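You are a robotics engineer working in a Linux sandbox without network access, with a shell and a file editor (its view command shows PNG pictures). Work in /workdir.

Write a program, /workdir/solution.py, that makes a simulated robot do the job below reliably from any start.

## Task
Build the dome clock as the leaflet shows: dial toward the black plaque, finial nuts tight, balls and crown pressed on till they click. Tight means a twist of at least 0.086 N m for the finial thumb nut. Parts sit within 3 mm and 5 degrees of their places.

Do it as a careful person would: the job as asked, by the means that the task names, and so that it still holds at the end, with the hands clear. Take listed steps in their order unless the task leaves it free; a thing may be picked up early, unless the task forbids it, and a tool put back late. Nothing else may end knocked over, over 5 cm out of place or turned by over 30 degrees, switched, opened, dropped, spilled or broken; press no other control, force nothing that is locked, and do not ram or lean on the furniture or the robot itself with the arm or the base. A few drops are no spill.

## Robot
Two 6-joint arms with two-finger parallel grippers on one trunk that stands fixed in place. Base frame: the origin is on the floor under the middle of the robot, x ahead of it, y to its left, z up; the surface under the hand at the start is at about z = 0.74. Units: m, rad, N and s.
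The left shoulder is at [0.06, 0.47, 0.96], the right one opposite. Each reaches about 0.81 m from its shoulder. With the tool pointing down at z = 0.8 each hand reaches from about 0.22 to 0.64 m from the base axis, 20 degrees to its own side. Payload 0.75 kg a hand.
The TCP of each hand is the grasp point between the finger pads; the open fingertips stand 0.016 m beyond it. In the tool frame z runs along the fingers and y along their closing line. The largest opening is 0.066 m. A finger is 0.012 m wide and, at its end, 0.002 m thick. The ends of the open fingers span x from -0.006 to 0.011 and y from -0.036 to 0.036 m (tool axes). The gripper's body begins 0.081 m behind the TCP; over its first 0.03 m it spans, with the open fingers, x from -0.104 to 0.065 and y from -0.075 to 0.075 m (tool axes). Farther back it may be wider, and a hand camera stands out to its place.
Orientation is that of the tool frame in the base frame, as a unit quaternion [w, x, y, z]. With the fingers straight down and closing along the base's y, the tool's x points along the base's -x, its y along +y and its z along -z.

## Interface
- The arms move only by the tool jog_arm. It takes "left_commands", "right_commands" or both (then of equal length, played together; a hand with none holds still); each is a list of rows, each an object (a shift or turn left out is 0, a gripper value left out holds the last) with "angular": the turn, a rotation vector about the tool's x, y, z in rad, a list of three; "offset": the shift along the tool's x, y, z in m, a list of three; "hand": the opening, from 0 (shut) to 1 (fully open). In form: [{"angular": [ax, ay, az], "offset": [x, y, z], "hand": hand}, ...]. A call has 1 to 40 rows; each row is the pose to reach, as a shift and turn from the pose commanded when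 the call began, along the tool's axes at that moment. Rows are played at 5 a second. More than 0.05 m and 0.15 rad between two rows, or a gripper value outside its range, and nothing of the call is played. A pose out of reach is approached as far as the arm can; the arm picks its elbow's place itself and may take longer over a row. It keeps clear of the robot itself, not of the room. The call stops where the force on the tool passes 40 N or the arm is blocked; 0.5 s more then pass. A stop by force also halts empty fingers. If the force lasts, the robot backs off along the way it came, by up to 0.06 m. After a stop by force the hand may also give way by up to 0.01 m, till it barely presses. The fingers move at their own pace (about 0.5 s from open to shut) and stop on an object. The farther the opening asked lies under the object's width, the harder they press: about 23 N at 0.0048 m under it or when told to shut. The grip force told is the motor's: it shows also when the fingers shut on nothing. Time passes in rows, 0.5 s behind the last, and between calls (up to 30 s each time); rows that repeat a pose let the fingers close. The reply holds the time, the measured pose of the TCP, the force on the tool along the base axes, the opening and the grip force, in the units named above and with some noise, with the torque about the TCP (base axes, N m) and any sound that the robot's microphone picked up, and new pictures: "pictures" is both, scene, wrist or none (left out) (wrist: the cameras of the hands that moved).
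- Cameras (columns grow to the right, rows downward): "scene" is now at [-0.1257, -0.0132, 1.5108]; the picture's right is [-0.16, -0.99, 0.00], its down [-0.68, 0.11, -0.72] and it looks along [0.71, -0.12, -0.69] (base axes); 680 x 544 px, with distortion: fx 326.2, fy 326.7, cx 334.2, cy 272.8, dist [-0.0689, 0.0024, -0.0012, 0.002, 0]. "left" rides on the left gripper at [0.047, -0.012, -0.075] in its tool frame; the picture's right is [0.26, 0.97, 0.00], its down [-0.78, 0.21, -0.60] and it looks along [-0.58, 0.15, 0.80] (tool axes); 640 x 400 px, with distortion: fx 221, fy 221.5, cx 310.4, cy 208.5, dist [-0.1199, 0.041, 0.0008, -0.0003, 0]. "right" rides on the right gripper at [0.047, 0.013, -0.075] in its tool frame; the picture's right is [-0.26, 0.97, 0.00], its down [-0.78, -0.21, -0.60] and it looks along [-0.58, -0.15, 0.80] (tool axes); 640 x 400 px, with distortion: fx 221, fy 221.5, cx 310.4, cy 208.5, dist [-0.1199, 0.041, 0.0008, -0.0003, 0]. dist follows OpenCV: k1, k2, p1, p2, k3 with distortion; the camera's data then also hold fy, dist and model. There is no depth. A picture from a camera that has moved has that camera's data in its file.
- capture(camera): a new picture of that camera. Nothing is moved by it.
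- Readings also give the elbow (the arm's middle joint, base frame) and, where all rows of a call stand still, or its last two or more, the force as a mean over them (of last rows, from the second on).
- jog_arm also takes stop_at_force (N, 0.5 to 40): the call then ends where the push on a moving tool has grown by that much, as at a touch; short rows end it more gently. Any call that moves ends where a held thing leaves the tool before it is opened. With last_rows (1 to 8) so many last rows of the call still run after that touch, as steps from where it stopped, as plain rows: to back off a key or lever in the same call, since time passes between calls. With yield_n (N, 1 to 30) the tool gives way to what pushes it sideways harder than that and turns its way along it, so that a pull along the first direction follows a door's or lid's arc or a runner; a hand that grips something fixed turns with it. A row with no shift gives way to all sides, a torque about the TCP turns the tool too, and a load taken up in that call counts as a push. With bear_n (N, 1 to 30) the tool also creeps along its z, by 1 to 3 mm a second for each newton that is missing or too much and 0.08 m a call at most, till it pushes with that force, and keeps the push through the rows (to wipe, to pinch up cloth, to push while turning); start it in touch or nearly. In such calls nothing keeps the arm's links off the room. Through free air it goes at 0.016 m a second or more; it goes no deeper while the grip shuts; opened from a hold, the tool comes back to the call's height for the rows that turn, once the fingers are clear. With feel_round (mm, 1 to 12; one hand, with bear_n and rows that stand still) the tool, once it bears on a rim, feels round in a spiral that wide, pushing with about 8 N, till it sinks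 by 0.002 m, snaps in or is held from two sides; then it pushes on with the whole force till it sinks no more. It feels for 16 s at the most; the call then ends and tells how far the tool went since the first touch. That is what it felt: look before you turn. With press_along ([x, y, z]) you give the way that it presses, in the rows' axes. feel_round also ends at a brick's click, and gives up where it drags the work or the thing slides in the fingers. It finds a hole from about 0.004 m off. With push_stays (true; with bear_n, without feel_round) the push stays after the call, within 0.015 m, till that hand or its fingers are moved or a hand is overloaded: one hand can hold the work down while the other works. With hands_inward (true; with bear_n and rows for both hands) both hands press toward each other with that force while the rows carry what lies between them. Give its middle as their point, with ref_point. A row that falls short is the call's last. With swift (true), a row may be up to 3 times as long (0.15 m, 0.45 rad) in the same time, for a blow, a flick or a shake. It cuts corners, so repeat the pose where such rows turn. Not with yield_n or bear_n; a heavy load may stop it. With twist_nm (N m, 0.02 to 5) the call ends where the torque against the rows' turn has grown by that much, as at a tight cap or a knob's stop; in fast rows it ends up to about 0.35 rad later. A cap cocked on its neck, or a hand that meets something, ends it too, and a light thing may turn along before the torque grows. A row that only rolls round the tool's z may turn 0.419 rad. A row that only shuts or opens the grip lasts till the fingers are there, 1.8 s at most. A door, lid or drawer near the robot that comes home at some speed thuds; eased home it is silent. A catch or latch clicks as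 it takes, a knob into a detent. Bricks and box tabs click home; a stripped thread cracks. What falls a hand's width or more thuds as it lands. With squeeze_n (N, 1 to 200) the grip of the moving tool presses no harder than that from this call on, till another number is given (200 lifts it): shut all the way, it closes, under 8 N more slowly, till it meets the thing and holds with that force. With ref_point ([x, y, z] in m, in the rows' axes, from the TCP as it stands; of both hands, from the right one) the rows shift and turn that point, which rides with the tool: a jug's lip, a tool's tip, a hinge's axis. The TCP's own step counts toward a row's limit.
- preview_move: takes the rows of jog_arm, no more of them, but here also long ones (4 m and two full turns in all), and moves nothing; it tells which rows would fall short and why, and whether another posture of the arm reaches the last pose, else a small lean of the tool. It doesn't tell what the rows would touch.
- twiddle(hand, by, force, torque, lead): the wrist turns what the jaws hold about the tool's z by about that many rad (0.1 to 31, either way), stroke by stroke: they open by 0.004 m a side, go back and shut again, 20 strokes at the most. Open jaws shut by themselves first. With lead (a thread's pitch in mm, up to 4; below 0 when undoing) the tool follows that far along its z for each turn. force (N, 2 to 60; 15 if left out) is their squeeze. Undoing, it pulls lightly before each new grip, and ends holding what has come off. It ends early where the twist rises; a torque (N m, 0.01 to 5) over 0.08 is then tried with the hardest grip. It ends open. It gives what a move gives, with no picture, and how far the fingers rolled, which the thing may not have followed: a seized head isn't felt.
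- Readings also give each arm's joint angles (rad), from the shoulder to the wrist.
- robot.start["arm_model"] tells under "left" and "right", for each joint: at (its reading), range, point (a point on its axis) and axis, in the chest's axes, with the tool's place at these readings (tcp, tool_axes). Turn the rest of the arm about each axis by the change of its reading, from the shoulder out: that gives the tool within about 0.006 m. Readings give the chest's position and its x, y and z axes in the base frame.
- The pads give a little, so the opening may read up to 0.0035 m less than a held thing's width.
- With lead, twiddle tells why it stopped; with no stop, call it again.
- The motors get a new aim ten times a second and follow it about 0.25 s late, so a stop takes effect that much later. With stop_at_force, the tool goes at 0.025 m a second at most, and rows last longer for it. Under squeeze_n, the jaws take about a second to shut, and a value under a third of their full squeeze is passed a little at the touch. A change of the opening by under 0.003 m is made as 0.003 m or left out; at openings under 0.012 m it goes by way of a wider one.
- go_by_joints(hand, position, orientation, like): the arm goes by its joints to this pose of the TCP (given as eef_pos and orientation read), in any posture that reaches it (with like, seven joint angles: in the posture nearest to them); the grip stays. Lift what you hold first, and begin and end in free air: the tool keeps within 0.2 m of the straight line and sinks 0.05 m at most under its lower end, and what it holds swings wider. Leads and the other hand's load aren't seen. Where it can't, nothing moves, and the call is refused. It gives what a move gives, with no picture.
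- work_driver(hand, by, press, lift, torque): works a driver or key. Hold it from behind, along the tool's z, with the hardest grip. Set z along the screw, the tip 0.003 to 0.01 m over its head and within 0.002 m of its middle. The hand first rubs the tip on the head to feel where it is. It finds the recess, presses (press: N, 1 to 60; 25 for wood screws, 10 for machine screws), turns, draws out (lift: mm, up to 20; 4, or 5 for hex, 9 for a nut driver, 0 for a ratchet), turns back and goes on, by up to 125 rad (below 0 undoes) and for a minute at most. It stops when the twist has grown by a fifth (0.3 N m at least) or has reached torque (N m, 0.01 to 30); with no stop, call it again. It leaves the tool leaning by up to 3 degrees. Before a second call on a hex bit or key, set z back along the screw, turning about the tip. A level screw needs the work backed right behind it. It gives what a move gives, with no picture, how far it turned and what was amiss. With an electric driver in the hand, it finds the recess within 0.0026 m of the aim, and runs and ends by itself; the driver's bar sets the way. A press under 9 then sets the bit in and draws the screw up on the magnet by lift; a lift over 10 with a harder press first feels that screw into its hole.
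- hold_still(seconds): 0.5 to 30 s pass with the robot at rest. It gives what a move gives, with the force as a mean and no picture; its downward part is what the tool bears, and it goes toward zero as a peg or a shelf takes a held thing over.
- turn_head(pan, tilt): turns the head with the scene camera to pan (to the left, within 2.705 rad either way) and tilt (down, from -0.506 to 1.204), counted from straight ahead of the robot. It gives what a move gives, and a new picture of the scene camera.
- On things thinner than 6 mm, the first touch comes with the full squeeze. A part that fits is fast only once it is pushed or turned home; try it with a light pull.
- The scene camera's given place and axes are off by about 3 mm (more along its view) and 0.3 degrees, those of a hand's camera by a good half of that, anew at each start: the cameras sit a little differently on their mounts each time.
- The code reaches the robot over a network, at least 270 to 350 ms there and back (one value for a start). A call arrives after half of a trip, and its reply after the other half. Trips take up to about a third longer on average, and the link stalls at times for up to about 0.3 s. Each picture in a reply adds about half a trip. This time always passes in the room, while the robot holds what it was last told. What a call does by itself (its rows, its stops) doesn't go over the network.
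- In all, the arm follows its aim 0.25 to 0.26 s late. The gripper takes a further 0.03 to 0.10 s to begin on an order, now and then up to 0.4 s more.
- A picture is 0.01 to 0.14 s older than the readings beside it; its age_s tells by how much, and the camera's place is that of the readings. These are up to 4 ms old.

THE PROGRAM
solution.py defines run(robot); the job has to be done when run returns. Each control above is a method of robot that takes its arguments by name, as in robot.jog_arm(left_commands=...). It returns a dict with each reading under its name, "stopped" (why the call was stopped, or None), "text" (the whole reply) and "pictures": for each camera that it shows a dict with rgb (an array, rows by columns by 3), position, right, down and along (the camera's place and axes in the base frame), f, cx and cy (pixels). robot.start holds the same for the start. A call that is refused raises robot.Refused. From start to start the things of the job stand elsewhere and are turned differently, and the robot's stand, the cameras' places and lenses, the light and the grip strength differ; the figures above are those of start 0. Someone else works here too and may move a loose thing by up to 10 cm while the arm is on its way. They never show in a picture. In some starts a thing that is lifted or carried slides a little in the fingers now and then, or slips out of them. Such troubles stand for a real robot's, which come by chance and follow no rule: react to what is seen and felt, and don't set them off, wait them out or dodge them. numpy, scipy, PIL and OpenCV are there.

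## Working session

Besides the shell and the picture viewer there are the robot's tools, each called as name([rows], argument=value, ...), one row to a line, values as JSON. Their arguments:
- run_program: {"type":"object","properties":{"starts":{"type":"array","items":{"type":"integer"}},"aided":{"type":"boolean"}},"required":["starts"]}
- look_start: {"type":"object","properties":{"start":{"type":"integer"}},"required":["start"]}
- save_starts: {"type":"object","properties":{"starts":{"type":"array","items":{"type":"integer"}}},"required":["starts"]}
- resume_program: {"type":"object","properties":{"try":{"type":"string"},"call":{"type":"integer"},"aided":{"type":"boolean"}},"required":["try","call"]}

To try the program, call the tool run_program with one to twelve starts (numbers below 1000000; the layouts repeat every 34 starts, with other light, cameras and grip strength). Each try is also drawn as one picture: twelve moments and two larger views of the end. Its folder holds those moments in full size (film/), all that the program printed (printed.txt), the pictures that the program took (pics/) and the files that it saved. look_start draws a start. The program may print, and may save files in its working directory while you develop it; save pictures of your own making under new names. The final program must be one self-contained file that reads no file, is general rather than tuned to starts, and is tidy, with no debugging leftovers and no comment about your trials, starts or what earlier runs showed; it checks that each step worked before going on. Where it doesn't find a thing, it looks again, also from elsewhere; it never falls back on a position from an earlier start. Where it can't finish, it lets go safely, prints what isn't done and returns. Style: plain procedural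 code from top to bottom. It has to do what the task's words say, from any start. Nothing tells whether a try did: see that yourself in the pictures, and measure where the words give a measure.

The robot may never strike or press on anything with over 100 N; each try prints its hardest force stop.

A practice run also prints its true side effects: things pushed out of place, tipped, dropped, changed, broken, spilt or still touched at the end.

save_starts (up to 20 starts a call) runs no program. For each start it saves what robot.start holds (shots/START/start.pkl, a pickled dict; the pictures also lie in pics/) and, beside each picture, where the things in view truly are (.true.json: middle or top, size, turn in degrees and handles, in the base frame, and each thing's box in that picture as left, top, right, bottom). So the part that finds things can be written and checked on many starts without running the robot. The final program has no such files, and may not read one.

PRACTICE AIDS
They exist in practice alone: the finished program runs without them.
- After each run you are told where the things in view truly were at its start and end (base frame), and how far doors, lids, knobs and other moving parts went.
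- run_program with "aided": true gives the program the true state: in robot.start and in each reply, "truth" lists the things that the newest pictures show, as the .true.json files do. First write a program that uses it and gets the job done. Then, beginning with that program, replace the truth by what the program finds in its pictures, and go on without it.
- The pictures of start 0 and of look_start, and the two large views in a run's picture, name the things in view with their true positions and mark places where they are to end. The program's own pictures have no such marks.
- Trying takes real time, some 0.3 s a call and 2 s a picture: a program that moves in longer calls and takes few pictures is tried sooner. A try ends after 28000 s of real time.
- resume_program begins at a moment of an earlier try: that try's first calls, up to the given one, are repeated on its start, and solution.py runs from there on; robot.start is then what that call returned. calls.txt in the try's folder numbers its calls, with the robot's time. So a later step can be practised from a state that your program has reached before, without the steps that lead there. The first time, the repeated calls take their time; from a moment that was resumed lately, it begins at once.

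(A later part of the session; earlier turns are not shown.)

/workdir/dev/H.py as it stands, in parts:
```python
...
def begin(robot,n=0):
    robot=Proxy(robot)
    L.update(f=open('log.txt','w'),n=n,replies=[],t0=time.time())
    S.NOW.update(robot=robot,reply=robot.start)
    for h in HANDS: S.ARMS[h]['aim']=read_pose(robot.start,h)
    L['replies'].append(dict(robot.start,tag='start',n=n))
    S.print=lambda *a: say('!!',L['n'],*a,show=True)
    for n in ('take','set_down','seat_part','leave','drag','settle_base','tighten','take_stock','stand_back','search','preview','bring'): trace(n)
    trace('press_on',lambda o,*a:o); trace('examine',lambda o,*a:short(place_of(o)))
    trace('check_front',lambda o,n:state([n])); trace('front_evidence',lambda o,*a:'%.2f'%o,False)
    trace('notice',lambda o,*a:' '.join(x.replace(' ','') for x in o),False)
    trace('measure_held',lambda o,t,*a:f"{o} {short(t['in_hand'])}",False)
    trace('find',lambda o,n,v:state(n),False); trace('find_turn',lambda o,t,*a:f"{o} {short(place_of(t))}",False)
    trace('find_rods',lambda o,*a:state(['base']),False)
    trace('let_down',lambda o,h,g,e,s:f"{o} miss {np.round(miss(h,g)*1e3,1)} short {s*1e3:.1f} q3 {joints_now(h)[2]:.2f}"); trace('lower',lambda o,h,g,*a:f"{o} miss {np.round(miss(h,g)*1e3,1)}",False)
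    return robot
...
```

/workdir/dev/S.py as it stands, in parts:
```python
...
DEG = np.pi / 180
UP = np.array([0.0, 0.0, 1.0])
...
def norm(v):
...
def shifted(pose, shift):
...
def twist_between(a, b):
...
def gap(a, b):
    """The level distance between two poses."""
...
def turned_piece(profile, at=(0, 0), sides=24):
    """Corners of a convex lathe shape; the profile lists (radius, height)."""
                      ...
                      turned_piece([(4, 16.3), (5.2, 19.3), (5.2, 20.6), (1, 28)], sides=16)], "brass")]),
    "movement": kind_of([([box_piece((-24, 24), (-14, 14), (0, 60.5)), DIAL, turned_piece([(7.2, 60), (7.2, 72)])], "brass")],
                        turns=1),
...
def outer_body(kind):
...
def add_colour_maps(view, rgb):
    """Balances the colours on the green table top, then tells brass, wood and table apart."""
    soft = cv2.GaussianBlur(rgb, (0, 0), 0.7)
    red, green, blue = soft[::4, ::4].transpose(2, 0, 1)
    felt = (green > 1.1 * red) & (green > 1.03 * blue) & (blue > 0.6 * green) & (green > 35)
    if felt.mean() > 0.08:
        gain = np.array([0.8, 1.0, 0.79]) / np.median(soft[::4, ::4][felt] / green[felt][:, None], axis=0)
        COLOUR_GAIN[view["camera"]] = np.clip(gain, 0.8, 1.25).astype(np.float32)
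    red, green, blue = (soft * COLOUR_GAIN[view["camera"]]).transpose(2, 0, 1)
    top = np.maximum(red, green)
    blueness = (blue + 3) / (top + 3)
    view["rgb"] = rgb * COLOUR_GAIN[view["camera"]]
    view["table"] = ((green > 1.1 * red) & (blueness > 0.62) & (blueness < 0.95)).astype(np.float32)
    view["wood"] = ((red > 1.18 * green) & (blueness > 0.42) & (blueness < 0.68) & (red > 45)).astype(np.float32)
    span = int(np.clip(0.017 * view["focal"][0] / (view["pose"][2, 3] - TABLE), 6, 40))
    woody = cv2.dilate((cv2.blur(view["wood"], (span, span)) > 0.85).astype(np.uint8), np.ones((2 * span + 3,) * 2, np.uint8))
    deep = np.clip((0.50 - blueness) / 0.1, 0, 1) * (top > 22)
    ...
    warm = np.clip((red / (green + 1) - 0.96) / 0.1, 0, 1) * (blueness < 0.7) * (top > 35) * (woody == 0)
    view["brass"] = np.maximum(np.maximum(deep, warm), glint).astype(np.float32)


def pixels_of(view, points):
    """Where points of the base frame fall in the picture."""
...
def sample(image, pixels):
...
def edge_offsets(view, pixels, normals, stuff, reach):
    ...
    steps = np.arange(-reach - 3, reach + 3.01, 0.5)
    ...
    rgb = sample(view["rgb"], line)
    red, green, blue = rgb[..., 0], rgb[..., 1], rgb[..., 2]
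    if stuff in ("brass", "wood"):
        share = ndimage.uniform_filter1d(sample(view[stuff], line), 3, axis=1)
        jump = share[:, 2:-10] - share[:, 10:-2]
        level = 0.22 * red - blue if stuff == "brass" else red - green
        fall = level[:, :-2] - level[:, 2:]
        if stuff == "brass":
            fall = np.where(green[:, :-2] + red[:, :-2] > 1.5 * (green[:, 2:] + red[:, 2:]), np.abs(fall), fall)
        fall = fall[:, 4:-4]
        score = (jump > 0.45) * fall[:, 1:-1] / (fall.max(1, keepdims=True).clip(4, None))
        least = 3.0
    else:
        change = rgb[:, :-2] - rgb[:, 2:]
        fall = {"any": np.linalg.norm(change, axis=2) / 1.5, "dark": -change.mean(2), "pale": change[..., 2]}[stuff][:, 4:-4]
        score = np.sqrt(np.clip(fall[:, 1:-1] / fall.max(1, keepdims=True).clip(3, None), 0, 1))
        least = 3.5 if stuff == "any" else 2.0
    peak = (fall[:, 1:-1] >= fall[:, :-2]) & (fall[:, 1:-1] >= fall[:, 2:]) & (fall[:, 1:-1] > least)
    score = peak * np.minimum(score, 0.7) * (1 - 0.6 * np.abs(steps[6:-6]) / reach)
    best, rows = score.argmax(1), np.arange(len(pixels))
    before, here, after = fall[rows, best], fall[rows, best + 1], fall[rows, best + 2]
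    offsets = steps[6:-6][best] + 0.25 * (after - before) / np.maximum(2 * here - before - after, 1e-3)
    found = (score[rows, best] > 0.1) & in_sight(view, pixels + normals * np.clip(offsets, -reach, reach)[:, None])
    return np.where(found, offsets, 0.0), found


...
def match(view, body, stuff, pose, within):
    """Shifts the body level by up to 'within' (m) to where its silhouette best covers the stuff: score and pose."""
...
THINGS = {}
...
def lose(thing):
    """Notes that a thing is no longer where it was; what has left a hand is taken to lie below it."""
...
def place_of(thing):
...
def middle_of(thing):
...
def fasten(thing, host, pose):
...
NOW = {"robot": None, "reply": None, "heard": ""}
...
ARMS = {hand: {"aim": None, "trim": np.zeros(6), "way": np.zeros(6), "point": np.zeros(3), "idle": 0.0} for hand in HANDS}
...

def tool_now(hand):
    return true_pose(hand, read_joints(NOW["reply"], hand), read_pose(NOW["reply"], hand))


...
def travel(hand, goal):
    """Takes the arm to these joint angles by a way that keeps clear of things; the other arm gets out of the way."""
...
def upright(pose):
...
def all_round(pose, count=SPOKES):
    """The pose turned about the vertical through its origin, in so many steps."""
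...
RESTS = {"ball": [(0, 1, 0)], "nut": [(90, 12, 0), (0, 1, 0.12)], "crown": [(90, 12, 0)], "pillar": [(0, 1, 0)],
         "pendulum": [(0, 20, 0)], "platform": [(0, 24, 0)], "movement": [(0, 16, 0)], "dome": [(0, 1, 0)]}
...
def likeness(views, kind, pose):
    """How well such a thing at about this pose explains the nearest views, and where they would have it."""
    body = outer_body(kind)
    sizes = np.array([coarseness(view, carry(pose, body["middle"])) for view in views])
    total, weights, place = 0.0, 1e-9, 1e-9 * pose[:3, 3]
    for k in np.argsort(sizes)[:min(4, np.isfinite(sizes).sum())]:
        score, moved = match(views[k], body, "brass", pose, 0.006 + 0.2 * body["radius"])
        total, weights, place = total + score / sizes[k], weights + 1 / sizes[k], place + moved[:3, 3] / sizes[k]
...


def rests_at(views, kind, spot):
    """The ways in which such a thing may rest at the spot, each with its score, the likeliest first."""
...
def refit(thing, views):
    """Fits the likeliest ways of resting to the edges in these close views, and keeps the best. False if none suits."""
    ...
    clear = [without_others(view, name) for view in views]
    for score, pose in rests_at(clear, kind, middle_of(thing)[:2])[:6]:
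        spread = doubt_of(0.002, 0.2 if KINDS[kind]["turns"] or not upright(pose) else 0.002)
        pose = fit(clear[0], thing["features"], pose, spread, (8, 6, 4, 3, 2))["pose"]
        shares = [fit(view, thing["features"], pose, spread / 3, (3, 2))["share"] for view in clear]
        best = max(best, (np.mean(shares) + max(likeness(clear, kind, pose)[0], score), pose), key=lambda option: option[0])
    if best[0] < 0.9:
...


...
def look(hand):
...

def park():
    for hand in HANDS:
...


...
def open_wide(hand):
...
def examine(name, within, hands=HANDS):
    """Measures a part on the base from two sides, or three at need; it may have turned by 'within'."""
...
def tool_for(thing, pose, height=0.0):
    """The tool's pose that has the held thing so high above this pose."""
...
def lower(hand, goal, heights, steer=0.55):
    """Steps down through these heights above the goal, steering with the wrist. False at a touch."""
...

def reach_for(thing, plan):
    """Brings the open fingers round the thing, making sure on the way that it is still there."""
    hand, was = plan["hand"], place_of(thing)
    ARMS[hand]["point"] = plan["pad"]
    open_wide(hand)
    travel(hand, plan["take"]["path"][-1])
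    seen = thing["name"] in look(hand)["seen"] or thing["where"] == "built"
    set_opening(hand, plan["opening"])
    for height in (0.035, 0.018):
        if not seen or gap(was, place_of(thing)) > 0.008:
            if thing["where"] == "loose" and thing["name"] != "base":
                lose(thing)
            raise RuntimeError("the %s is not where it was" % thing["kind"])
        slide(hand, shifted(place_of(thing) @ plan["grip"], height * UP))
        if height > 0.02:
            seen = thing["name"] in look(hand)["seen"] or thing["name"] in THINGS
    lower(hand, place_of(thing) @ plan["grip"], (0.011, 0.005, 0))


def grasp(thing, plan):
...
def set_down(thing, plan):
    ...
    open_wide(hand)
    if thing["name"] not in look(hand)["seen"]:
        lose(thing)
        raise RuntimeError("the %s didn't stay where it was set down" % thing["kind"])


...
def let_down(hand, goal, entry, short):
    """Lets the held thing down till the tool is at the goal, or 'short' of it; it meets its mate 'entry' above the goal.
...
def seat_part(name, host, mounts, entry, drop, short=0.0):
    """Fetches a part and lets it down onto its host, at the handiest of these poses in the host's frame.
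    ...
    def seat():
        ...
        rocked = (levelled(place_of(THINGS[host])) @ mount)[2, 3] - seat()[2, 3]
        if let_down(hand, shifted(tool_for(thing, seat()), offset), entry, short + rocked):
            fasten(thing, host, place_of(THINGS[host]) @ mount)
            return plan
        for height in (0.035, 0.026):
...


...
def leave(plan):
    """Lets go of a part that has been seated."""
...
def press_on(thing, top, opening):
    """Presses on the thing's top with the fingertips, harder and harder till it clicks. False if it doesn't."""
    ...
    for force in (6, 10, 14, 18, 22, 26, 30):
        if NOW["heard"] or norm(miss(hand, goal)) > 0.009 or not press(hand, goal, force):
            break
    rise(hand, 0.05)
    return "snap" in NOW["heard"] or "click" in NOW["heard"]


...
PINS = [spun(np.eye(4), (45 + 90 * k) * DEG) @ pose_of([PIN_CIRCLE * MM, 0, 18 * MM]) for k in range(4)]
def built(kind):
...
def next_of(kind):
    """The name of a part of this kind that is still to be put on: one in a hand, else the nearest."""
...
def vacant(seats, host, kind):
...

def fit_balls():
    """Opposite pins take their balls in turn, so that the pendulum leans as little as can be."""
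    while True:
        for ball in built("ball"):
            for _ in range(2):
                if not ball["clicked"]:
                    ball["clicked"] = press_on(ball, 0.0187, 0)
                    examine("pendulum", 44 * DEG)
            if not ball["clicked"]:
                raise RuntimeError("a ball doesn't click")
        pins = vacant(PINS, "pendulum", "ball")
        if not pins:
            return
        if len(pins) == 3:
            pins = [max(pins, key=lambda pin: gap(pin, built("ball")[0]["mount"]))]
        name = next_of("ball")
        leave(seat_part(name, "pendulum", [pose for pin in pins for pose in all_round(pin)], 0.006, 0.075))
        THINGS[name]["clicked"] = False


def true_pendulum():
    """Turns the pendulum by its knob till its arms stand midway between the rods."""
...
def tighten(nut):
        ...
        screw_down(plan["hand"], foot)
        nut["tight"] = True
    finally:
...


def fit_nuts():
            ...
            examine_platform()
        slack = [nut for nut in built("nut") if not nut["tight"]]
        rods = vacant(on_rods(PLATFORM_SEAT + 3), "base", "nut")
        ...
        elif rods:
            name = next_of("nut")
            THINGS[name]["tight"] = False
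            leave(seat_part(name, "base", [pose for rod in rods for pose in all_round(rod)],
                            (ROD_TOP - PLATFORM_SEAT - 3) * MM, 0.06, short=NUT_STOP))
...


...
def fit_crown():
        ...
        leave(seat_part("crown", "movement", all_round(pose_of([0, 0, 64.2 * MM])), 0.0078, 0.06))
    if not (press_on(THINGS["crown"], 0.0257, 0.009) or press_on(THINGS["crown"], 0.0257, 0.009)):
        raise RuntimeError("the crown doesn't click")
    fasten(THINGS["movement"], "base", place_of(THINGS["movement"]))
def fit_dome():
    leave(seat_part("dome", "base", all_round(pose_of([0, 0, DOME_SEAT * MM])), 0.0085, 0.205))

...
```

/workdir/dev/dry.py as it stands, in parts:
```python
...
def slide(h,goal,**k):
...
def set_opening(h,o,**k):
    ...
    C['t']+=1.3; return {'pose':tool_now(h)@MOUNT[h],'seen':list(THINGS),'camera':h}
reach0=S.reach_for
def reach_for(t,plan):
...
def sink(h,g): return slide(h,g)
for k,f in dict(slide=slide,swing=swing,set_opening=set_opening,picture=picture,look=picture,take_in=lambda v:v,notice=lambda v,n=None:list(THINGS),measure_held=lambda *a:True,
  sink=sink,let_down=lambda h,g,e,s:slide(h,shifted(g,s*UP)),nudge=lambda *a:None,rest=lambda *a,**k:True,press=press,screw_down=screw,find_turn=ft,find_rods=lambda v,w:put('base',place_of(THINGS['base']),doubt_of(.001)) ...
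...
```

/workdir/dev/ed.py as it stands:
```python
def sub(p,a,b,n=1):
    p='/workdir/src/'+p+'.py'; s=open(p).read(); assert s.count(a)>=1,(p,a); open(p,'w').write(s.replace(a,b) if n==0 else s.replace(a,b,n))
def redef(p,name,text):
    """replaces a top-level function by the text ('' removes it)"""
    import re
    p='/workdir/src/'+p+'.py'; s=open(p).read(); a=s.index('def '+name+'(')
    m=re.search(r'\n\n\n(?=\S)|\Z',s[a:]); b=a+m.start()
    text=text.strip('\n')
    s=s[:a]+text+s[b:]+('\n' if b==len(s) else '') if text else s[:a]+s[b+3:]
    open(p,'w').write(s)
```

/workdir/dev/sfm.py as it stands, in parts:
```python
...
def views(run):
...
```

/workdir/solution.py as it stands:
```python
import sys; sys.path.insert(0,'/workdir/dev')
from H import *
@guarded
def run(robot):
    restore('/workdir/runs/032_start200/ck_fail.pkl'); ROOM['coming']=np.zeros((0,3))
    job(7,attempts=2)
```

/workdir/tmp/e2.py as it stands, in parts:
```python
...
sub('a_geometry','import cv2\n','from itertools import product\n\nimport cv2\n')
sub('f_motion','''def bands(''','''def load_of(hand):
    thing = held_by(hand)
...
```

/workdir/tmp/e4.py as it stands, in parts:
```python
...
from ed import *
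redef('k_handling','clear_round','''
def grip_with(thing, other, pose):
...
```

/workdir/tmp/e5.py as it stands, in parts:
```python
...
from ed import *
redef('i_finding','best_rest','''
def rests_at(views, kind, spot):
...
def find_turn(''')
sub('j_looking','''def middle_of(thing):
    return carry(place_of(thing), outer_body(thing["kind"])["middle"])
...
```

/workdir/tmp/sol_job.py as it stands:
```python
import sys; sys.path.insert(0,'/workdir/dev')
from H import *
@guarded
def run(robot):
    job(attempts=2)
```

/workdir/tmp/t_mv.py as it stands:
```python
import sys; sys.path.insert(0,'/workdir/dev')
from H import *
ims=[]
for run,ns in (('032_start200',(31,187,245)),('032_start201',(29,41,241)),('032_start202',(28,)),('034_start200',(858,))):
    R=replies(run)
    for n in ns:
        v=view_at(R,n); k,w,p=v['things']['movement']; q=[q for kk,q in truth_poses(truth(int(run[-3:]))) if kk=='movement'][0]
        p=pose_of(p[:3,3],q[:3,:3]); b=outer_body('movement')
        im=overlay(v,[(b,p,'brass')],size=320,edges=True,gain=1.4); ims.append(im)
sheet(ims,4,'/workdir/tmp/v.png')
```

View /workdir/tmp/v.png

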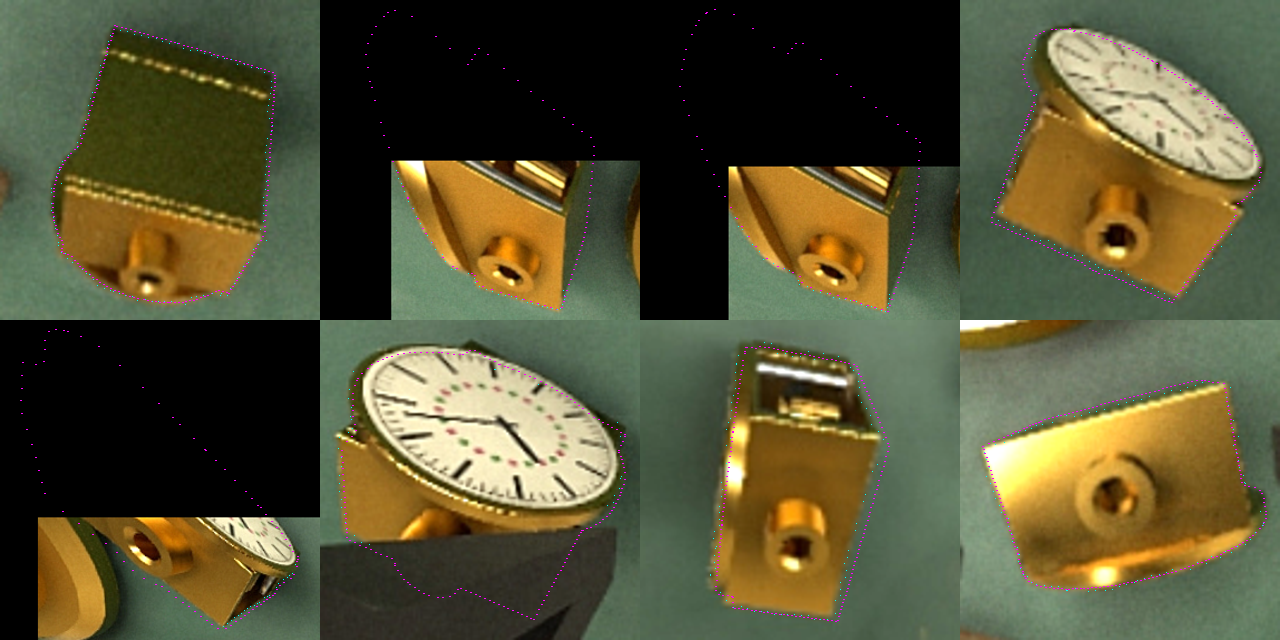

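```bash
cd /workdir; cat > tmp/e6.py <<'E'
import sys; sys.path.insert(0,'/workdir/dev')
from ed import *
sub('d_vision','''    view["brass"] = np.maximum(np.maximum(deep, warm), glint).astype(np.float32)
''','''    view["brass"] = np.maximum(np.maximum(deep, warm), glint).astype(np.float32)
    white = (red > 0.95 * green) & (blueness > 0.68) & (top > 70)
    view["works"] = cv2.morphologyEx(np.maximum(view["brass"], white), cv2.MORPH_CLOSE, np.ones((3, 3)))
''')
sub('d_vision','''    if stuff in ("brass", "wood"):
        share = ndimage.uniform_filter1d(sample(view[stuff], line), 3, axis=1)
        jump = share[:, 2:-10] - share[:, 10:-2]
        level = 0.22 * red - blue if stuff == "brass" else red - green
        fall = level[:, :-2] - level[:, 2:]
        if stuff == "brass":
            fall = np.where(green[:, :-2] + red[:, :-2] > 1.5 * (green[:, 2:] + red[:, 2:]), np.abs(fall), fall)
        fall = fall[:, 4:-4]
        score = (jump > 0.45) * fall[:, 1:-1] / (fall.max(1, keepdims=True).clip(4, None))
        least = 3.0
    else:
        change = rgb[:, :-2] - rgb[:, 2:]
''','''    change = rgb[:, :-2] - rgb[:, 2:]
    if stuff in ("brass", "wood", "works"):
        share = ndimage.uniform_filter1d(sample(view[stuff], line), 3, axis=1)
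        jump = share[:, 2:-10] - share[:, 10:-2]
        fall = change @ np.float32([1, -1, 0] if stuff == "wood" else [0.22, 0, -1])
        if stuff != "wood":
            fall = np.where(green[:, :-2] + red[:, :-2] > 1.5 * (green[:, 2:] + red[:, 2:]), np.abs(fall), fall)
        fall = fall[:, 4:-4]
        score = (jump > 0.45) * fall[:, 1:-1] / (fall.max(1, keepdims=True).clip(4, None))
        least = 3.0
    else:
''')
sub('d_vision','''    red, green, blue = rgb[..., 0], rgb[..., 1], rgb[..., 2]
''','''    red, green = rgb[..., 0], rgb[..., 1]
''')
sub('c_parts','''turned_piece([(7.2, 60), (7.2, 72)])], "brass")]''','''turned_piece([(7.2, 60), (7.2, 72)])], "works")]''')
sub('i_finding','''    body = outer_body(kind)
    sizes =''','''    body, stuff = KINDS[kind]["features"][0]
    sizes =''')
sub('i_finding','''match(views[k], body, "brass", pose''','''match(views[k], body, stuff, pose''')
E
python tmp/e6.py; python tmp/t_refit.py | grep movement; sed -i "s/\[(b,p,'brass')\]/[(b,p,'works')]/; s/p=pose_of(p\[:3,3\],q\[:3,:3\]); b=outer_body('movement')/b=outer_body('movement'); f=fit(v,[(b,'works')],pose_of(p[:3,3],q[:3,:3]),doubt_of(.003,.1),(8,6,4,3,2)); p=f['pose']; print(n,round(f['share'],2),round(wrap(yaw_of(p)-yaw_of(q))\/DEG,1))/" tmp/t_mv.py; python tmp/t_mv.py
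```

```text
032_start200 31 movement 0.78 True before 0 after 0 tilt 0 0.2s
032_start200 187 movement 0.76 False before 0 after -4 tilt 0 0.3s
032_start200 245 movement 0.76 False before 0 after -5 tilt 0 0.3s
032_start200 362 movement 0.76 False before 0 after -4 tilt 0 0.2s
032_start201 29 movement 0.78 True before -9 after -0 tilt 0 0.3s
032_start201 41 movement 0.68 False before -9 after 79 tilt 0 0.2s
032_start201 241 movement 0.75 True before -9 after -0 tilt 0 0.2s
032_start202 28 movement 0.78 True before 1 after 0 tilt 0 0.2s
034_start200 855 movement 0.81 True before 0 after 0 tilt 0 0.5s
034_start200 858 movement 0.60 True before 0 after 0 tilt 0 0.5s
31 0.89 0.5
187 0.43 -0.3
245 0.39 -1.7
29 0.79 -0.6
41 0.72 -0.1
241 0.79 0.2
28 0.73 0.1
858 0.58 -0.9
```

```bash
cd /workdir; cp tmp/sol_job.py solution.py; sed -i 's/attempts=2/attempts=4/' solution.py; cat > tmp/e7.py <<'E'
import sys; sys.path.insert(0,'/workdir/dev')
from ed import *
sub('i_finding','''    for score, pose in rests_at(clear, kind, middle_of(thing)[:2])[:6]:
''','''    for bonus, pose in [(0.1, place_of(thing))] + [(0.0, pose) for _, pose in rests_at(clear, kind, middle_of(thing)[:2])[:6]]:
''')
sub('i_finding','''np.mean(shares) + max(likeness(clear, kind, pose)[0], score), pose)''','''np.mean(shares) + likeness(clear, kind, pose)[0] + bonus, pose)''')
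sub('j_looking','''def park():''','''def look_for(thing, hand):
    """Takes a picture with the hand, and tells whether it shows the thing; a part that lies is fitted afresh."""
    view = look(hand)
    if thing["name"] not in THINGS or thing["where"] != "loose" or thing["kind"] not in RESTS:
        return thing["name"] in THINGS and (thing["name"] in view["seen"] or thing["where"] == "built")
    if thing["name"] in view["seen"] and upright(place_of(thing)):
        return True
    return refit(thing, [view]) or thing["name"] in view["seen"]


def park():''')
redef('k_handling','reach_for','''
def reach_for(thing, plan):
    """Brings the open fingers round the thing, making sure on the way that it is still there."""
    hand, was = plan["hand"], place_of(thing)
    ARMS[hand]["point"] = plan["pad"]
    open_wide(hand)
    travel(hand, plan["take"]["path"][-1])
    seen = look_for(thing, hand)
    set_opening(hand, plan["opening"])
    for height in (0.035, 0.018):
        if not seen and thing["where"] == "loose" and thing["name"] != "base":
            lose(thing)
        if not seen or gap(was, place_of(thing)) > 0.008 or norm(twist_between(was, place_of(thing))[3:]) > 0.3:
            raise RuntimeError("the %s is not where it was" % thing["kind"])
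        slide(hand, shifted(place_of(thing) @ plan["grip"], height * UP))
        if height > 0.02:
            seen = look_for(thing, hand) or thing["name"] in THINGS
    lower(hand, place_of(thing) @ plan["grip"], (0.011, 0.005, 0))
''')
sub('k_handling','''    if thing["name"] not in look(hand)["seen"]:
        lose''','''    if not look_for(thing, hand):
        lose''')
sub('k_handling','''        if let_down(hand, shifted(tool_for(thing, seat()), offset), entry, short + rocked):
            fasten(thing, host, place_of(THINGS[host]) @ mount)
''','''        NOW["heard"] = ""
        if let_down(hand, shifted(tool_for(thing, seat()), offset), entry, short + rocked) or clicked():
            fasten(thing, host, place_of(THINGS[host]) @ mount)
            thing["fast"] = clicked()
''')
sub('k_handling','''    return "snap" in NOW["heard"] or "click" in NOW["heard"]''','''    return clicked()''')
sub('k_handling','''if NOW["heard"] or norm''','''if clicked() or norm''')
sub('f_motion','''def tool_now(''','''def clicked():
    return "snap" in NOW["heard"] or "click" in NOW["heard"]


def tool_now(''')
redef('l_steps','fit_balls','''
def fit_balls():
    """Opposite pins take their balls in turn, so that the pendulum leans as little as can be."""
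    while True:
        for ball in built("ball"):
            for _ in range(2):
                if not ball["fast"]:
                    ball["fast"] = press_on(ball, 0.0187, 0)
                    examine("pendulum", 44 * DEG)
            if not ball["fast"]:
                raise RuntimeError("a ball doesn't click")
        pins = vacant(PINS, "pendulum", "ball")
        if not pins:
            return
        if len(pins) == 3:
            pins = [max(pins, key=lambda pin: gap(pin, built("ball")[0]["mount"]))]
        name = next_of("ball")
        leave(seat_part(name, "pendulum", [pose for pin in pins for pose in all_round(pin)], 0.006, 0.075))
        if THINGS[name]["fast"]:
            examine("pendulum", 44 * DEG)
''')
sub('l_steps','''nut["tight"] = True''','''nut["fast"] = True''')
sub('l_steps','''if not nut["tight"]]''','''if not nut["fast"]]''')
sub('l_steps','''            name = next_of("nut")
            THINGS[name]["tight"] = False
            leave(seat_part(name, "base",''','''            leave(seat_part(next_of("nut"), "base",''')
sub('l_steps','''    if not (press_on(THINGS["crown"], 0.0257, 0.009) or press_on(THINGS["crown"], 0.0257, 0.009)):
''','''    crown = THINGS["crown"]
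    crown["fast"] = crown["fast"] or press_on(crown, 0.0257, 0.009) or press_on(crown, 0.0257, 0.009)
    if not crown["fast"]:
''')
sub('l_steps','''])), 0.0085, 0.205))''','''])), 0.085, 0.205))''')
E
python tmp/e7.py; sed -i "s/look=picture,/look=picture,look_for=lambda t,h:True,/" dev/dry.py; sed -i "s/trace('find_rods',/trace('refit',lambda o,t,*a:f\"{o} {short(place_of(t))}\",False); trace('find_rods',/" dev/H.py; python dev/dry.py 0
```

```text
0 ok sim 1506 cpu [9, 0, 3, 0, 1, 0, 2, 0, 0, 0, 0] downs 6 drags 2 maxc 5.7 [0.38 0.  ] -88
```

run_program(starts=[204,205,206,207,208,209], aided=true)

```text
start 204: the program ran to its end; ended at 392 s after 221 calls; force stops 0; side effects: none; picture: runs/035_start204/film.png
truly, at the start (base frame, m): clock base middle [0.615, -0.067, 0.796], turned 2.0 degrees; pendulum middle [0.465, 0.044, 0.772], turned 25.0 degrees; clock pillar middle [0.45, 0.317, 0.783], turned -98.0 degrees; clock pillar middle [0.442, 0.261, 0.783], turned -98.0 degrees; clock platform middle [0.502, 0.274, 0.766], turned -98.0 degrees; clock movement middle [0.441, -0.118, 0.776], turned 53.0 degrees; glass dome middle [0.626, -0.333, 0.851], turned -145.0 degrees; pendulum ball middle [0.503, -0.105, 0.749], turned 106.0 degrees; pendulum ball middle [0.363, 0.02, 0.749], turned -75.0 degrees; pendulum ball middle [0.63, 0.115, 0.749], turned 76.0 degrees; pendulum ball middle [0.609, 0.351, 0.749], turned 34.0 degrees; finial thumb nut middle [0.431, -0.213, 0.748], turned -145.0 degrees; finial thumb nut middle [0.354, -0.051, 0.748], turned -8.0 degrees; clock crown middle [0.366, -0.146, 0.748], turned 83.0 degrees; clock parts board middle [0.438, 0.233, 0.751], turned -98.0 degrees; crown block middle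 [0.41, -0.34, 0.749], turned -90.0 degrees
truly, at the end (base frame, m): clock base middle [0.615, -0.067, 0.796], turned 2.0 degrees; pendulum middle [0.341, -0.241, 0.772], turned -178.0 degrees; clock pillar middle [0.45, 0.317, 0.783], turned -98.0 degrees; clock pillar middle [0.442, 0.261, 0.783], turned -98.0 degrees; clock platform middle [0.502, 0.274, 0.766], turned -98.0 degrees; clock movement middle [0.491, -0.54, 0.776], turned 90.0 degrees; glass dome middle [0.626, -0.333, 0.851], turned -145.0 degrees; pendulum ball middle [0.472, -0.27, 0.749], turned -29.0 degrees; pendulum ball middle [0.499, 0.45, 0.749], turned -31.0 degrees; pendulum ball middle [0.63, 0.115, 0.749], turned 76.0 degrees; pendulum ball middle [0.609, 0.351, 0.749], turned 34.0 degrees; finial thumb nut middle [0.431, -0.213, 0.748], turned -145.0 degrees; finial thumb nut middle [0.461, -0.443, 0.748], turned -96.0 degrees; clock crown middle [0.366, -0.146, 0.748], turned 83.0 degrees; leaflet middle [0.834, 0.039, 0.873], turned -85.0 degrees; crown block middle [0.41, -0.34, 0.749], turned -90.0 degrees
!! 53 At placing the base: the movement is not where it was.
!! 172 At placing the base: the movement is not where it was.
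!! 211 At placing the base: the base is not where it was.
!! 221 At placing the base: the base is not where it was.
FAILED at placing the base
calls 221 sim 392 real 306

start 205: the program ran to its end; ended at 1916 s after 1092 calls; force stops 0; side effects: none; picture: runs/035_start205/film.png
truly, at the start (base frame, m): clock base middle [0.501, -0.049, 0.796], turned -168.0 degrees; pendulum middle [0.336, -0.001, 0.772], turned -47.0 degrees; clock pillar middle [0.5, 0.318, 0.783], turned -93.0 degrees; clock pillar middle [0.497, 0.262, 0.783], turned -93.0 degrees; clock platform middle [0.556, 0.28, 0.766], turned -93.0 degrees; clock movement middle [0.344, -0.17, 0.776], turned 43.0 degrees; glass dome middle [0.541, -0.409, 0.851], turned 131.0 degrees; pendulum ball middle [0.366, 0.313, 0.749], turned -112.0 degrees; pendulum ball middle [0.238, 0.099, 0.749], turned 43.0 degrees; pendulum ball middle [0.295, 0.172, 0.749], turned 121.0 degrees; pendulum ball middle [0.278, 0.386, 0.749], turned 13.0 degrees; finial thumb nut middle [0.307, -0.234, 0.748], turned 159.0 degrees; finial thumb nut middle [0.457, -0.23, 0.748], turned 128.0 degrees; clock crown middle [0.398, -0.315, 0.748], turned 7.0 degrees; crown block middle [0.31, -0.29, 0.749], turned -90.0 degrees; clock parts board middle [0.496, 0.233, 0.751], turned -93.0 degrees
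truly, at the end (base frame, m): clock base middle [0.298, 0.023, 0.796], turned -138.0 degrees; pendulum middle [0.299, 0.022, 0.8], turned -47.0 degrees; clock pillar middle [0.263, -0.011, 0.803], turned -143.0 degrees; clock pillar middle [0.335, 0.056, 0.803], turned -126.0 degrees; clock platform middle [0.299, 0.022, 0.844], turned -138.0 degrees; clock movement middle [0.298, 0.023, 0.878], turned -137.0 degrees; glass dome middle [0.297, 0.022, 0.871], turned -172.0 degrees; pendulum ball middle [0.3, 0.047, 0.796], turned -70.0 degrees; pendulum ball middle [0.324, 0.021, 0.796], turned -50.0 degrees; pendulum ball middle [0.274, 0.023, 0.796], turned 178.0 degrees; pendulum ball middle [0.297, -0.003, 0.796], turned 117.0 degrees; finial thumb nut middle [0.262, -0.011, 0.856], turned -79.0 degrees; finial thumb nut middle [0.335, 0.055, 0.856], turned 154.0 degrees; clock crown middle [0.299, 0.022, 0.922], turned -134.0 degrees; crown block middle [0.31, -0.29, 0.749], turned -90.0 degrees
!! 101 At placing the base: the base is not where it was.
!! 109 At placing the base: the base is not where it was.
!! 117 At placing the base: the base is not where it was.
!! 570 At the platform: the platform is not where it was.
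calls 1091 sim 1916 real 1362

start 206: the program ran to its end; ended at 2052 s after 1135 calls; force stops 0; side effects: none; picture: runs/035_start206/film.png
truly, at the start (base frame, m): clock base middle [0.573, 0.013, 0.796], turned 131.0 degrees; pendulum middle [0.489, 0.494, 0.772], turned 24.0 degrees; clock pillar middle [0.433, 0.341, 0.783], turned -92.0 degrees; clock pillar middle [0.431, 0.285, 0.783], turned -92.0 degrees; clock platform middle [0.49, 0.304, 0.766], turned -92.0 degrees; clock movement middle [0.325, -0.011, 0.776], turned -83.0 degrees; glass dome middle [0.638, -0.314, 0.851], turned 58.0 degrees; pendulum ball middle [0.582, 0.23, 0.749], turned -117.0 degrees; pendulum ball middle [0.368, 0.073, 0.749], turned 67.0 degrees; pendulum ball middle [0.407, -0.061, 0.749], turned 57.0 degrees; finial thumb nut middle [0.427, -0.01, 0.748], turned 160.0 degrees; finial thumb nut middle [0.577, -0.157, 0.748], turned 99.0 degrees; clock crown middle [0.368, -0.319, 0.748], turned 33.0 degrees; crown block middle [0.41, -0.24, 0.749], turned -90.0 degrees; clock parts board middle [0.43, 0.256, 0.751], turned -92.0 degrees
truly, at the end (base frame, m): clock base middle [0.387, -0.007, 0.796], turned 79.0 degrees; pendulum middle [0.386, -0.007, 0.8], turned -9.0 degrees; clock pillar middle [0.377, -0.055, 0.803], turned -30.0 degrees; clock pillar middle [0.395, 0.042, 0.803], turned -124.0 degrees; clock platform middle [0.387, -0.007, 0.844], turned -101.0 degrees; clock movement middle [0.349, -0.162, 0.776], turned -30.0 degrees; glass dome middle [0.638, -0.314, 0.851], turned 58.0 degrees; pendulum ball middle [0.372, 0.013, 0.796], turned -54.0 degrees; pendulum ball middle [0.406, 0.008, 0.796], turned 148.0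 degrees; pendulum ball middle [0.401, -0.027, 0.796], turned 73.0 degrees; pendulum ball middle [0.366, -0.021, 0.796], turned -26.0 degrees; finial thumb nut middle [0.377, -0.055, 0.856], turned 144.0 degrees; finial thumb nut middle [0.395, 0.042, 0.856], turned -110.0 degrees; clock crown middle [0.368, -0.319, 0.748], turned 33.0 degrees; crown block middle [0.41, -0.24, 0.749], turned -90.0 degrees; clock parts board middle [0.43, 0.256, 0.751], turned -92.0 degrees
!! 198 At placing the base: the front of the base can't be made out.
!! 589 At the platform: the platform is not where it was.
!! 603 At the platform: the platform is not where it was.
!! 617 At the platform: the platform is not where it was.
!! 769 At the nuts: the fingers have lost the nut.
!! 1043 At the movement: the movement is not where it was.
!! 1074 At the movement: the movement is not where it was.
!! 1105 At the movement: the movement is not where it was.
!! 1133 At the movement: the movement is not where it was.
FAILED at the movement
calls 1133 sim 2052 real 1447

start 207: the program ran to its end; ended at 207 s after 97 calls; force stops 0; side effects: none; picture: runs/035_start207/film.png
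truly, at the start (base frame, m): clock base middle [0.344, -0.008, 0.796], turned 99.0 degrees; pendulum middle [0.304, 0.488, 0.772], turned -58.0 degrees; clock pillar middle [0.355, 0.371, 0.783], turned -92.0 degrees; clock pillar middle [0.353, 0.315, 0.783], turned -92.0 degrees; clock platform middle [0.412, 0.334, 0.766], turned -92.0 degrees; clock movement middle [0.485, 0.021, 0.776], turned -16.0 degrees; glass dome middle [0.422, -0.354, 0.851], turned -18.0 degrees; pendulum ball middle [0.276, 0.25, 0.757], turned 72.0 degrees; pendulum ball middle [0.235, 0.422, 0.749], turned 3.0 degrees; pendulum ball middle [0.397, 0.171, 0.757], turned 122.0 degrees; pendulum ball middle [0.542, 0.082, 0.749], turned 52.0 degrees; finial thumb nut middle [0.222, 0.048, 0.748], turned -48.0 degrees; finial thumb nut middle [0.25, -0.361, 0.748], turned 88.0 degrees; clock crown middle [0.341, -0.218, 0.748], turned 36.0 degrees; crown block middle [0.26, -0.24, 0.749], turned -90.0 degrees; clock parts board middle [0.352, 0.286, 0.751], turned -92.0 degrees
truly, at the end (base frame, m): clock base middle [0.344, -0.008, 0.796], turned 99.0 degrees; pendulum middle [0.304, 0.488, 0.772], turned -58.0 degrees; clock pillar middle [0.355, 0.371, 0.783], turned -92.0 degrees; clock pillar middle [0.353, 0.315, 0.783], turned -92.0 degrees; clock platform middle [0.412, 0.334, 0.766], turned -92.0 degrees; clock movement middle [0.485, 0.021, 0.776], turned -16.0 degrees; glass dome middle [0.422, -0.354, 0.851], turned -18.0 degrees; pendulum ball middle [0.276, 0.25, 0.757], turned 72.0 degrees; pendulum ball middle [0.235, 0.422, 0.749], turned 3.0 degrees; pendulum ball middle [0.397, 0.171, 0.757], turned 122.0 degrees; pendulum ball middle [0.542, 0.082, 0.749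], turned 52.0 degrees; finial thumb nut middle [0.222, 0.048, 0.748], turned -48.0 degrees; finial thumb nut middle [0.25, -0.361, 0.748], turned 88.0 degrees; clock crown middle [0.341, -0.218, 0.748], turned 36.0 degrees; crown block middle [0.26, -0.24, 0.749], turned -90.0 degrees; leaflet middle [0.684, 0.184, 0.873], turned -88.0 degrees
!! 58 At placing the base: the front of the base can't be made out.
!! 71 At placing the base: the front of the base can't be made out.
!! 84 At placing the base: the front of the base can't be made out.
!! 97 At placing the base: the front of the base can't be made out.
FAILED at placing the base
calls 97 sim 207 real 177

start 208: the program ran to its end; ended at 937 s after 558 calls; force stops 0; side effects: none; picture: runs/035_start208/film.png
truly, at the start (base frame, m): clock base middle [0.391, -0.087, 0.796], turned 161.0 degrees; pendulum middle [0.564, -0.042, 0.772], turned -177.0 degrees; clock pillar middle [0.459, 0.255, 0.783], turned -72.0 degrees; clock pillar middle [0.476, 0.202, 0.783], turned -72.0 degrees; clock platform middle [0.525, 0.24, 0.766], turned -72.0 degrees; clock movement middle [0.659, -0.195, 0.776], turned -153.0 degrees; glass dome middle [0.55, -0.393, 0.851], turned -161.0 degrees; pendulum ball middle [0.314, 0.285, 0.749], turned 170.0 degrees; pendulum ball middle [0.567, 0.042, 0.75], turned -104.0 degrees; pendulum ball middle [0.326, 0.155, 0.749], turned 122.0 degrees; pendulum ball middle [0.277, 0.087, 0.749], turned -60.0 degrees; finial thumb nut middle [0.34, -0.393, 0.748], turned -88.0 degrees; finial thumb nut middle [0.249, -0.034, 0.748], turned -10.0 degrees; clock crown middle [0.26, -0.361, 0.748], turned 144.0 degrees; clock parts board middle [0.485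, 0.174, 0.751], turned -72.0 degrees; crown block middle [0.31, -0.29, 0.749], turned -90.0 degrees
truly, at the end (base frame, m): clock base middle [0.287, -0.016, 0.796], turned 133.0 degrees; pendulum middle [0.285, -0.017, 0.8], turned -117.0 degrees; clock pillar middle [0.459, 0.255, 0.783], turned -72.0 degrees; clock pillar middle [0.476, 0.202, 0.783], turned -72.0 degrees; clock platform middle [0.525, 0.24, 0.766], turned -72.0 degrees; clock movement middle [0.659, -0.195, 0.776], turned -153.0 degrees; glass dome middle [0.55, -0.393, 0.851], turned -161.0 degrees; pendulum ball middle [0.314, 0.285, 0.749], turned 170.0 degrees; pendulum ball middle [0.315, 0.02, 0.778], turned 31.0 degrees; pendulum ball middle [0.293, -0.041, 0.796], turned 152.0 degrees; pendulum ball middle [0.278, 0.007, 0.796], turned -47.0 degrees; finial thumb nut middle [0.34, -0.393, 0.748], turned -88.0 degrees; finial thumb nut middle [0.409, -0.249, 0.748], turned -26.0 degrees; clock crown middle [0.26, -0.361, 0.748], turned 144.0 degrees; crown block middle [0.31, -0.29, 0.749], turned -90.0 degrees; clock parts board middle [0.485, 0.174, 0.751], turned -72.0 degrees
!! 422 At the balls: a ball doesn't click.
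!! 469 At the balls: a ball doesn't click.
!! 513 At the balls: a ball doesn't click.
!! 558 At the balls: a ball doesn't click.
FAILED at the balls
calls 558 sim 936 real 645

start 209: the program ran to its end; ended at 1574 s after 918 calls; force stops 0; side effects: none; picture: runs/035_start209/film.png
truly, at the start (base frame, m): clock base middle [0.528, -0.096, 0.796], turned -90.0 degrees; pendulum middle [0.64, 0.065, 0.772], turned -57.0 degrees; clock pillar middle [0.5, 0.3, 0.783], turned -90.0 degrees; clock pillar middle [0.5, 0.244, 0.783], turned -90.0 degrees; clock platform middle [0.558, 0.265, 0.766], turned -90.0 degrees; clock movement middle [0.673, -0.171, 0.776], turned 145.0 degrees; glass dome middle [0.574, -0.317, 0.851], turned -62.0 degrees; pendulum ball middle [0.36, 0.138, 0.749], turned -135.0 degrees; pendulum ball middle [0.479, 0.056, 0.749], turned 159.0 degrees; pendulum ball middle [0.525, 0.174, 0.757], turned -151.0 degrees; pendulum ball middle [0.675, 0.217, 0.749], turned 22.0 degrees; finial thumb nut middle [0.405, -0.133, 0.748], turned 173.0 degrees; finial thumb nut middle [0.347, -0.278, 0.748], turned 20.0 degrees; clock crown middle [0.361, -0.202, 0.748], turned -57.0 degrees; clock parts board middle [0.5, 0.215, 0.751], turned -90.0 degrees; crown block middle [0.41, -0.34, 0.749], turned -90.0 degrees
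truly, at the end (base frame, m): clock base middle [0.376, -0.01, 0.796], turned -91.0 degrees; pendulum middle [0.378, -0.009, 0.8], turned -91.0 degrees; clock pillar middle [0.377, -0.058, 0.803], turned -169.0 degrees; clock pillar middle [0.378, 0.04, 0.803], turned -123.0 degrees; clock platform middle [0.377, -0.01, 0.844], turned -91.0 degrees; clock movement middle [0.673, -0.171, 0.776], turned 145.0 degrees; glass dome middle [0.574, -0.317, 0.851], turned -62.0 degrees; pendulum ball middle [0.395, -0.028, 0.796], turned -154.0 degrees; pendulum ball middle [0.36, 0.009, 0.796], turned -172.0 degrees; pendulum ball middle [0.359, -0.027, 0.796], turned 122.0 degrees; pendulum ball middle [0.396, 0.008, 0.796], turned -3.0 degrees; finial thumb nut middle [0.377, -0.059, 0.856], turned -148.0 degrees; finial thumb nut middle [0.378, 0.039, 0.856], turned -111.0 degrees; clock crown middle [0.361, -0.202, 0.748], turned -57.0 degrees; leaflet middle [0.831, 0.012, 0.873], turned -87.0 degrees; crown block middle [0.41, -0.34, 0.749], turned -90.0 degrees
!! 870 At the movement: the front of the movement can't be made out.
!! 885 At the movement: the front of the movement can't be made out.
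!! 900 At the movement: the front of the movement can't be made out.
!! 915 At the movement: the front of the movement can't be made out.
FAILED at the movement
calls 915 sim 1574 real 1155
```

```bash
cd /workdir; python dev/lg.py 035_start204 40 999 | grep -E -B3 '^!!' | cut -c1-230; python dev/lg.py 035_start205 40 999 | grep -E -B3 '^!!' | cut -c1-230
```

```text
 51 go_by_0 R [ 446. -124.7 869.5] F[-3.5, -3.6, -0.5] w66.0
 52 j1 R [ 446.5 -124.8 869.7] F[-4.8, -4.4, 0.2] w66.0 pic < notice base crown nut2 ball3 < notice < refit False [ 438.8 -116. 739.9]y52.3t0.0
 53 j2 R [ 446.9 -123.7 869.4] F[-2.3, -2.1, -0.3] w61.0
!! 53 At placing the base: the movement is not where it was.
--
 170 go_by_0 R [ 447.6 -122.6 871.1] F[1.0, 0.3, 1.4] w65.7
 171 j1 R [ 447.6 -122.6 870.6] F[0.7, 1.2, 1.7] w65.7 pic < notice base pendulum crown nut2 ball3 < notice < refit False [ 438.7 -115.7 739.9]y51.6t0.0
 172 j2 R [ 447.5 -123. 869.7] F[0.1, 0.7, 1.0] w60.7
!! 172 At placing the base: the movement is not where it was.
--
 209 go_by_0 R [606.5 -61.9 867.4] F[-4.6, -4.3, 1.7] w65.7
 210 j1 R [607.5 -60.3 868.4] F[-0.2, -0.2, 1.7] w65.7 pic < notice
 211 j2 R [607.9 -61.4 868.6] F[-3.2, -4.0, 0.7] w30.6
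!! 211 At placing the base: the base is not where it was.
--
 219 go_by_0 R [607.9 -64.2 867.4] F[-5.4, -4.2, 1.7] w65.7
 220 j1 R [608.2 -64. 867.3] F[-4.4, -4.7, 0.4] w65.7 pic < notice
 221 j2 R [608.4 -63.4 867.7] F[-2.2, -1.7, 0.8] w30.6
!! 221 At placing the base: the base is not where it was.
 99 go_by_0 R [484.2 -58.6 869.1] F[1.2, 0.6, 0.5] w66.0
 100 j1 R [484. -58.3 868.5] F[1.0, 0.5, 2.2] w66.0 pic < notice board pillar1 pillar2 pendulum ball3
 101 j2 R [483.5 -58.1 867.9] F[0.0, 0.5, 1.4] w66.0
!! 101 At placing the base: the base is not where it was.
--
 107 go_by_0 R [481.8 -58.8 866.9] F[-5.3, -4.6, 0.6] w66.0
 108 j1 R [481.9 -58.3 867. ] F[-5.2, -3.4, -0.5] w66.0 pic < notice board pillar1 pillar2 pendulum ball3
 109 j2 R [482.3 -58.3 867. ] F[-4.3, -3.5, 1.5] w66.0
!! 109 At placing the base: the base is not where it was.
--
 115 go_by_0 R [481.8 -58.5 867.3] F[-5.9, -3.7, 0.6] w66.0
 116 j1 R [482.2 -58.2 867.4] F[-5.5, -3.4, 0.6] w66.0 pic < notice board pillar1 pillar2 pendulum ball3
 117 j2 R [482.2 -57.7 867.7] F[-5.8, -2.8, 0.5] w66.0
!! 117 At placing the base: the base is not where it was.
--
 568 go_by_0 L [557.4 273.2 850.6] F[-0.1, -0.8, 1.0] w65.8
 569 j1 L [557.4 273.1 849.7] F[0.3, -0.3, 0.9] w65.8 pic < notice board movement nut1 < notice < refit False [558.1 277.5 759.5]y86.5t0.1
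 570 j2 L [555.7 273. 846.5] F[-3.0, 1.6, 0.5] w40.7
!! 570 At the platform: the platform is not where it was.
```

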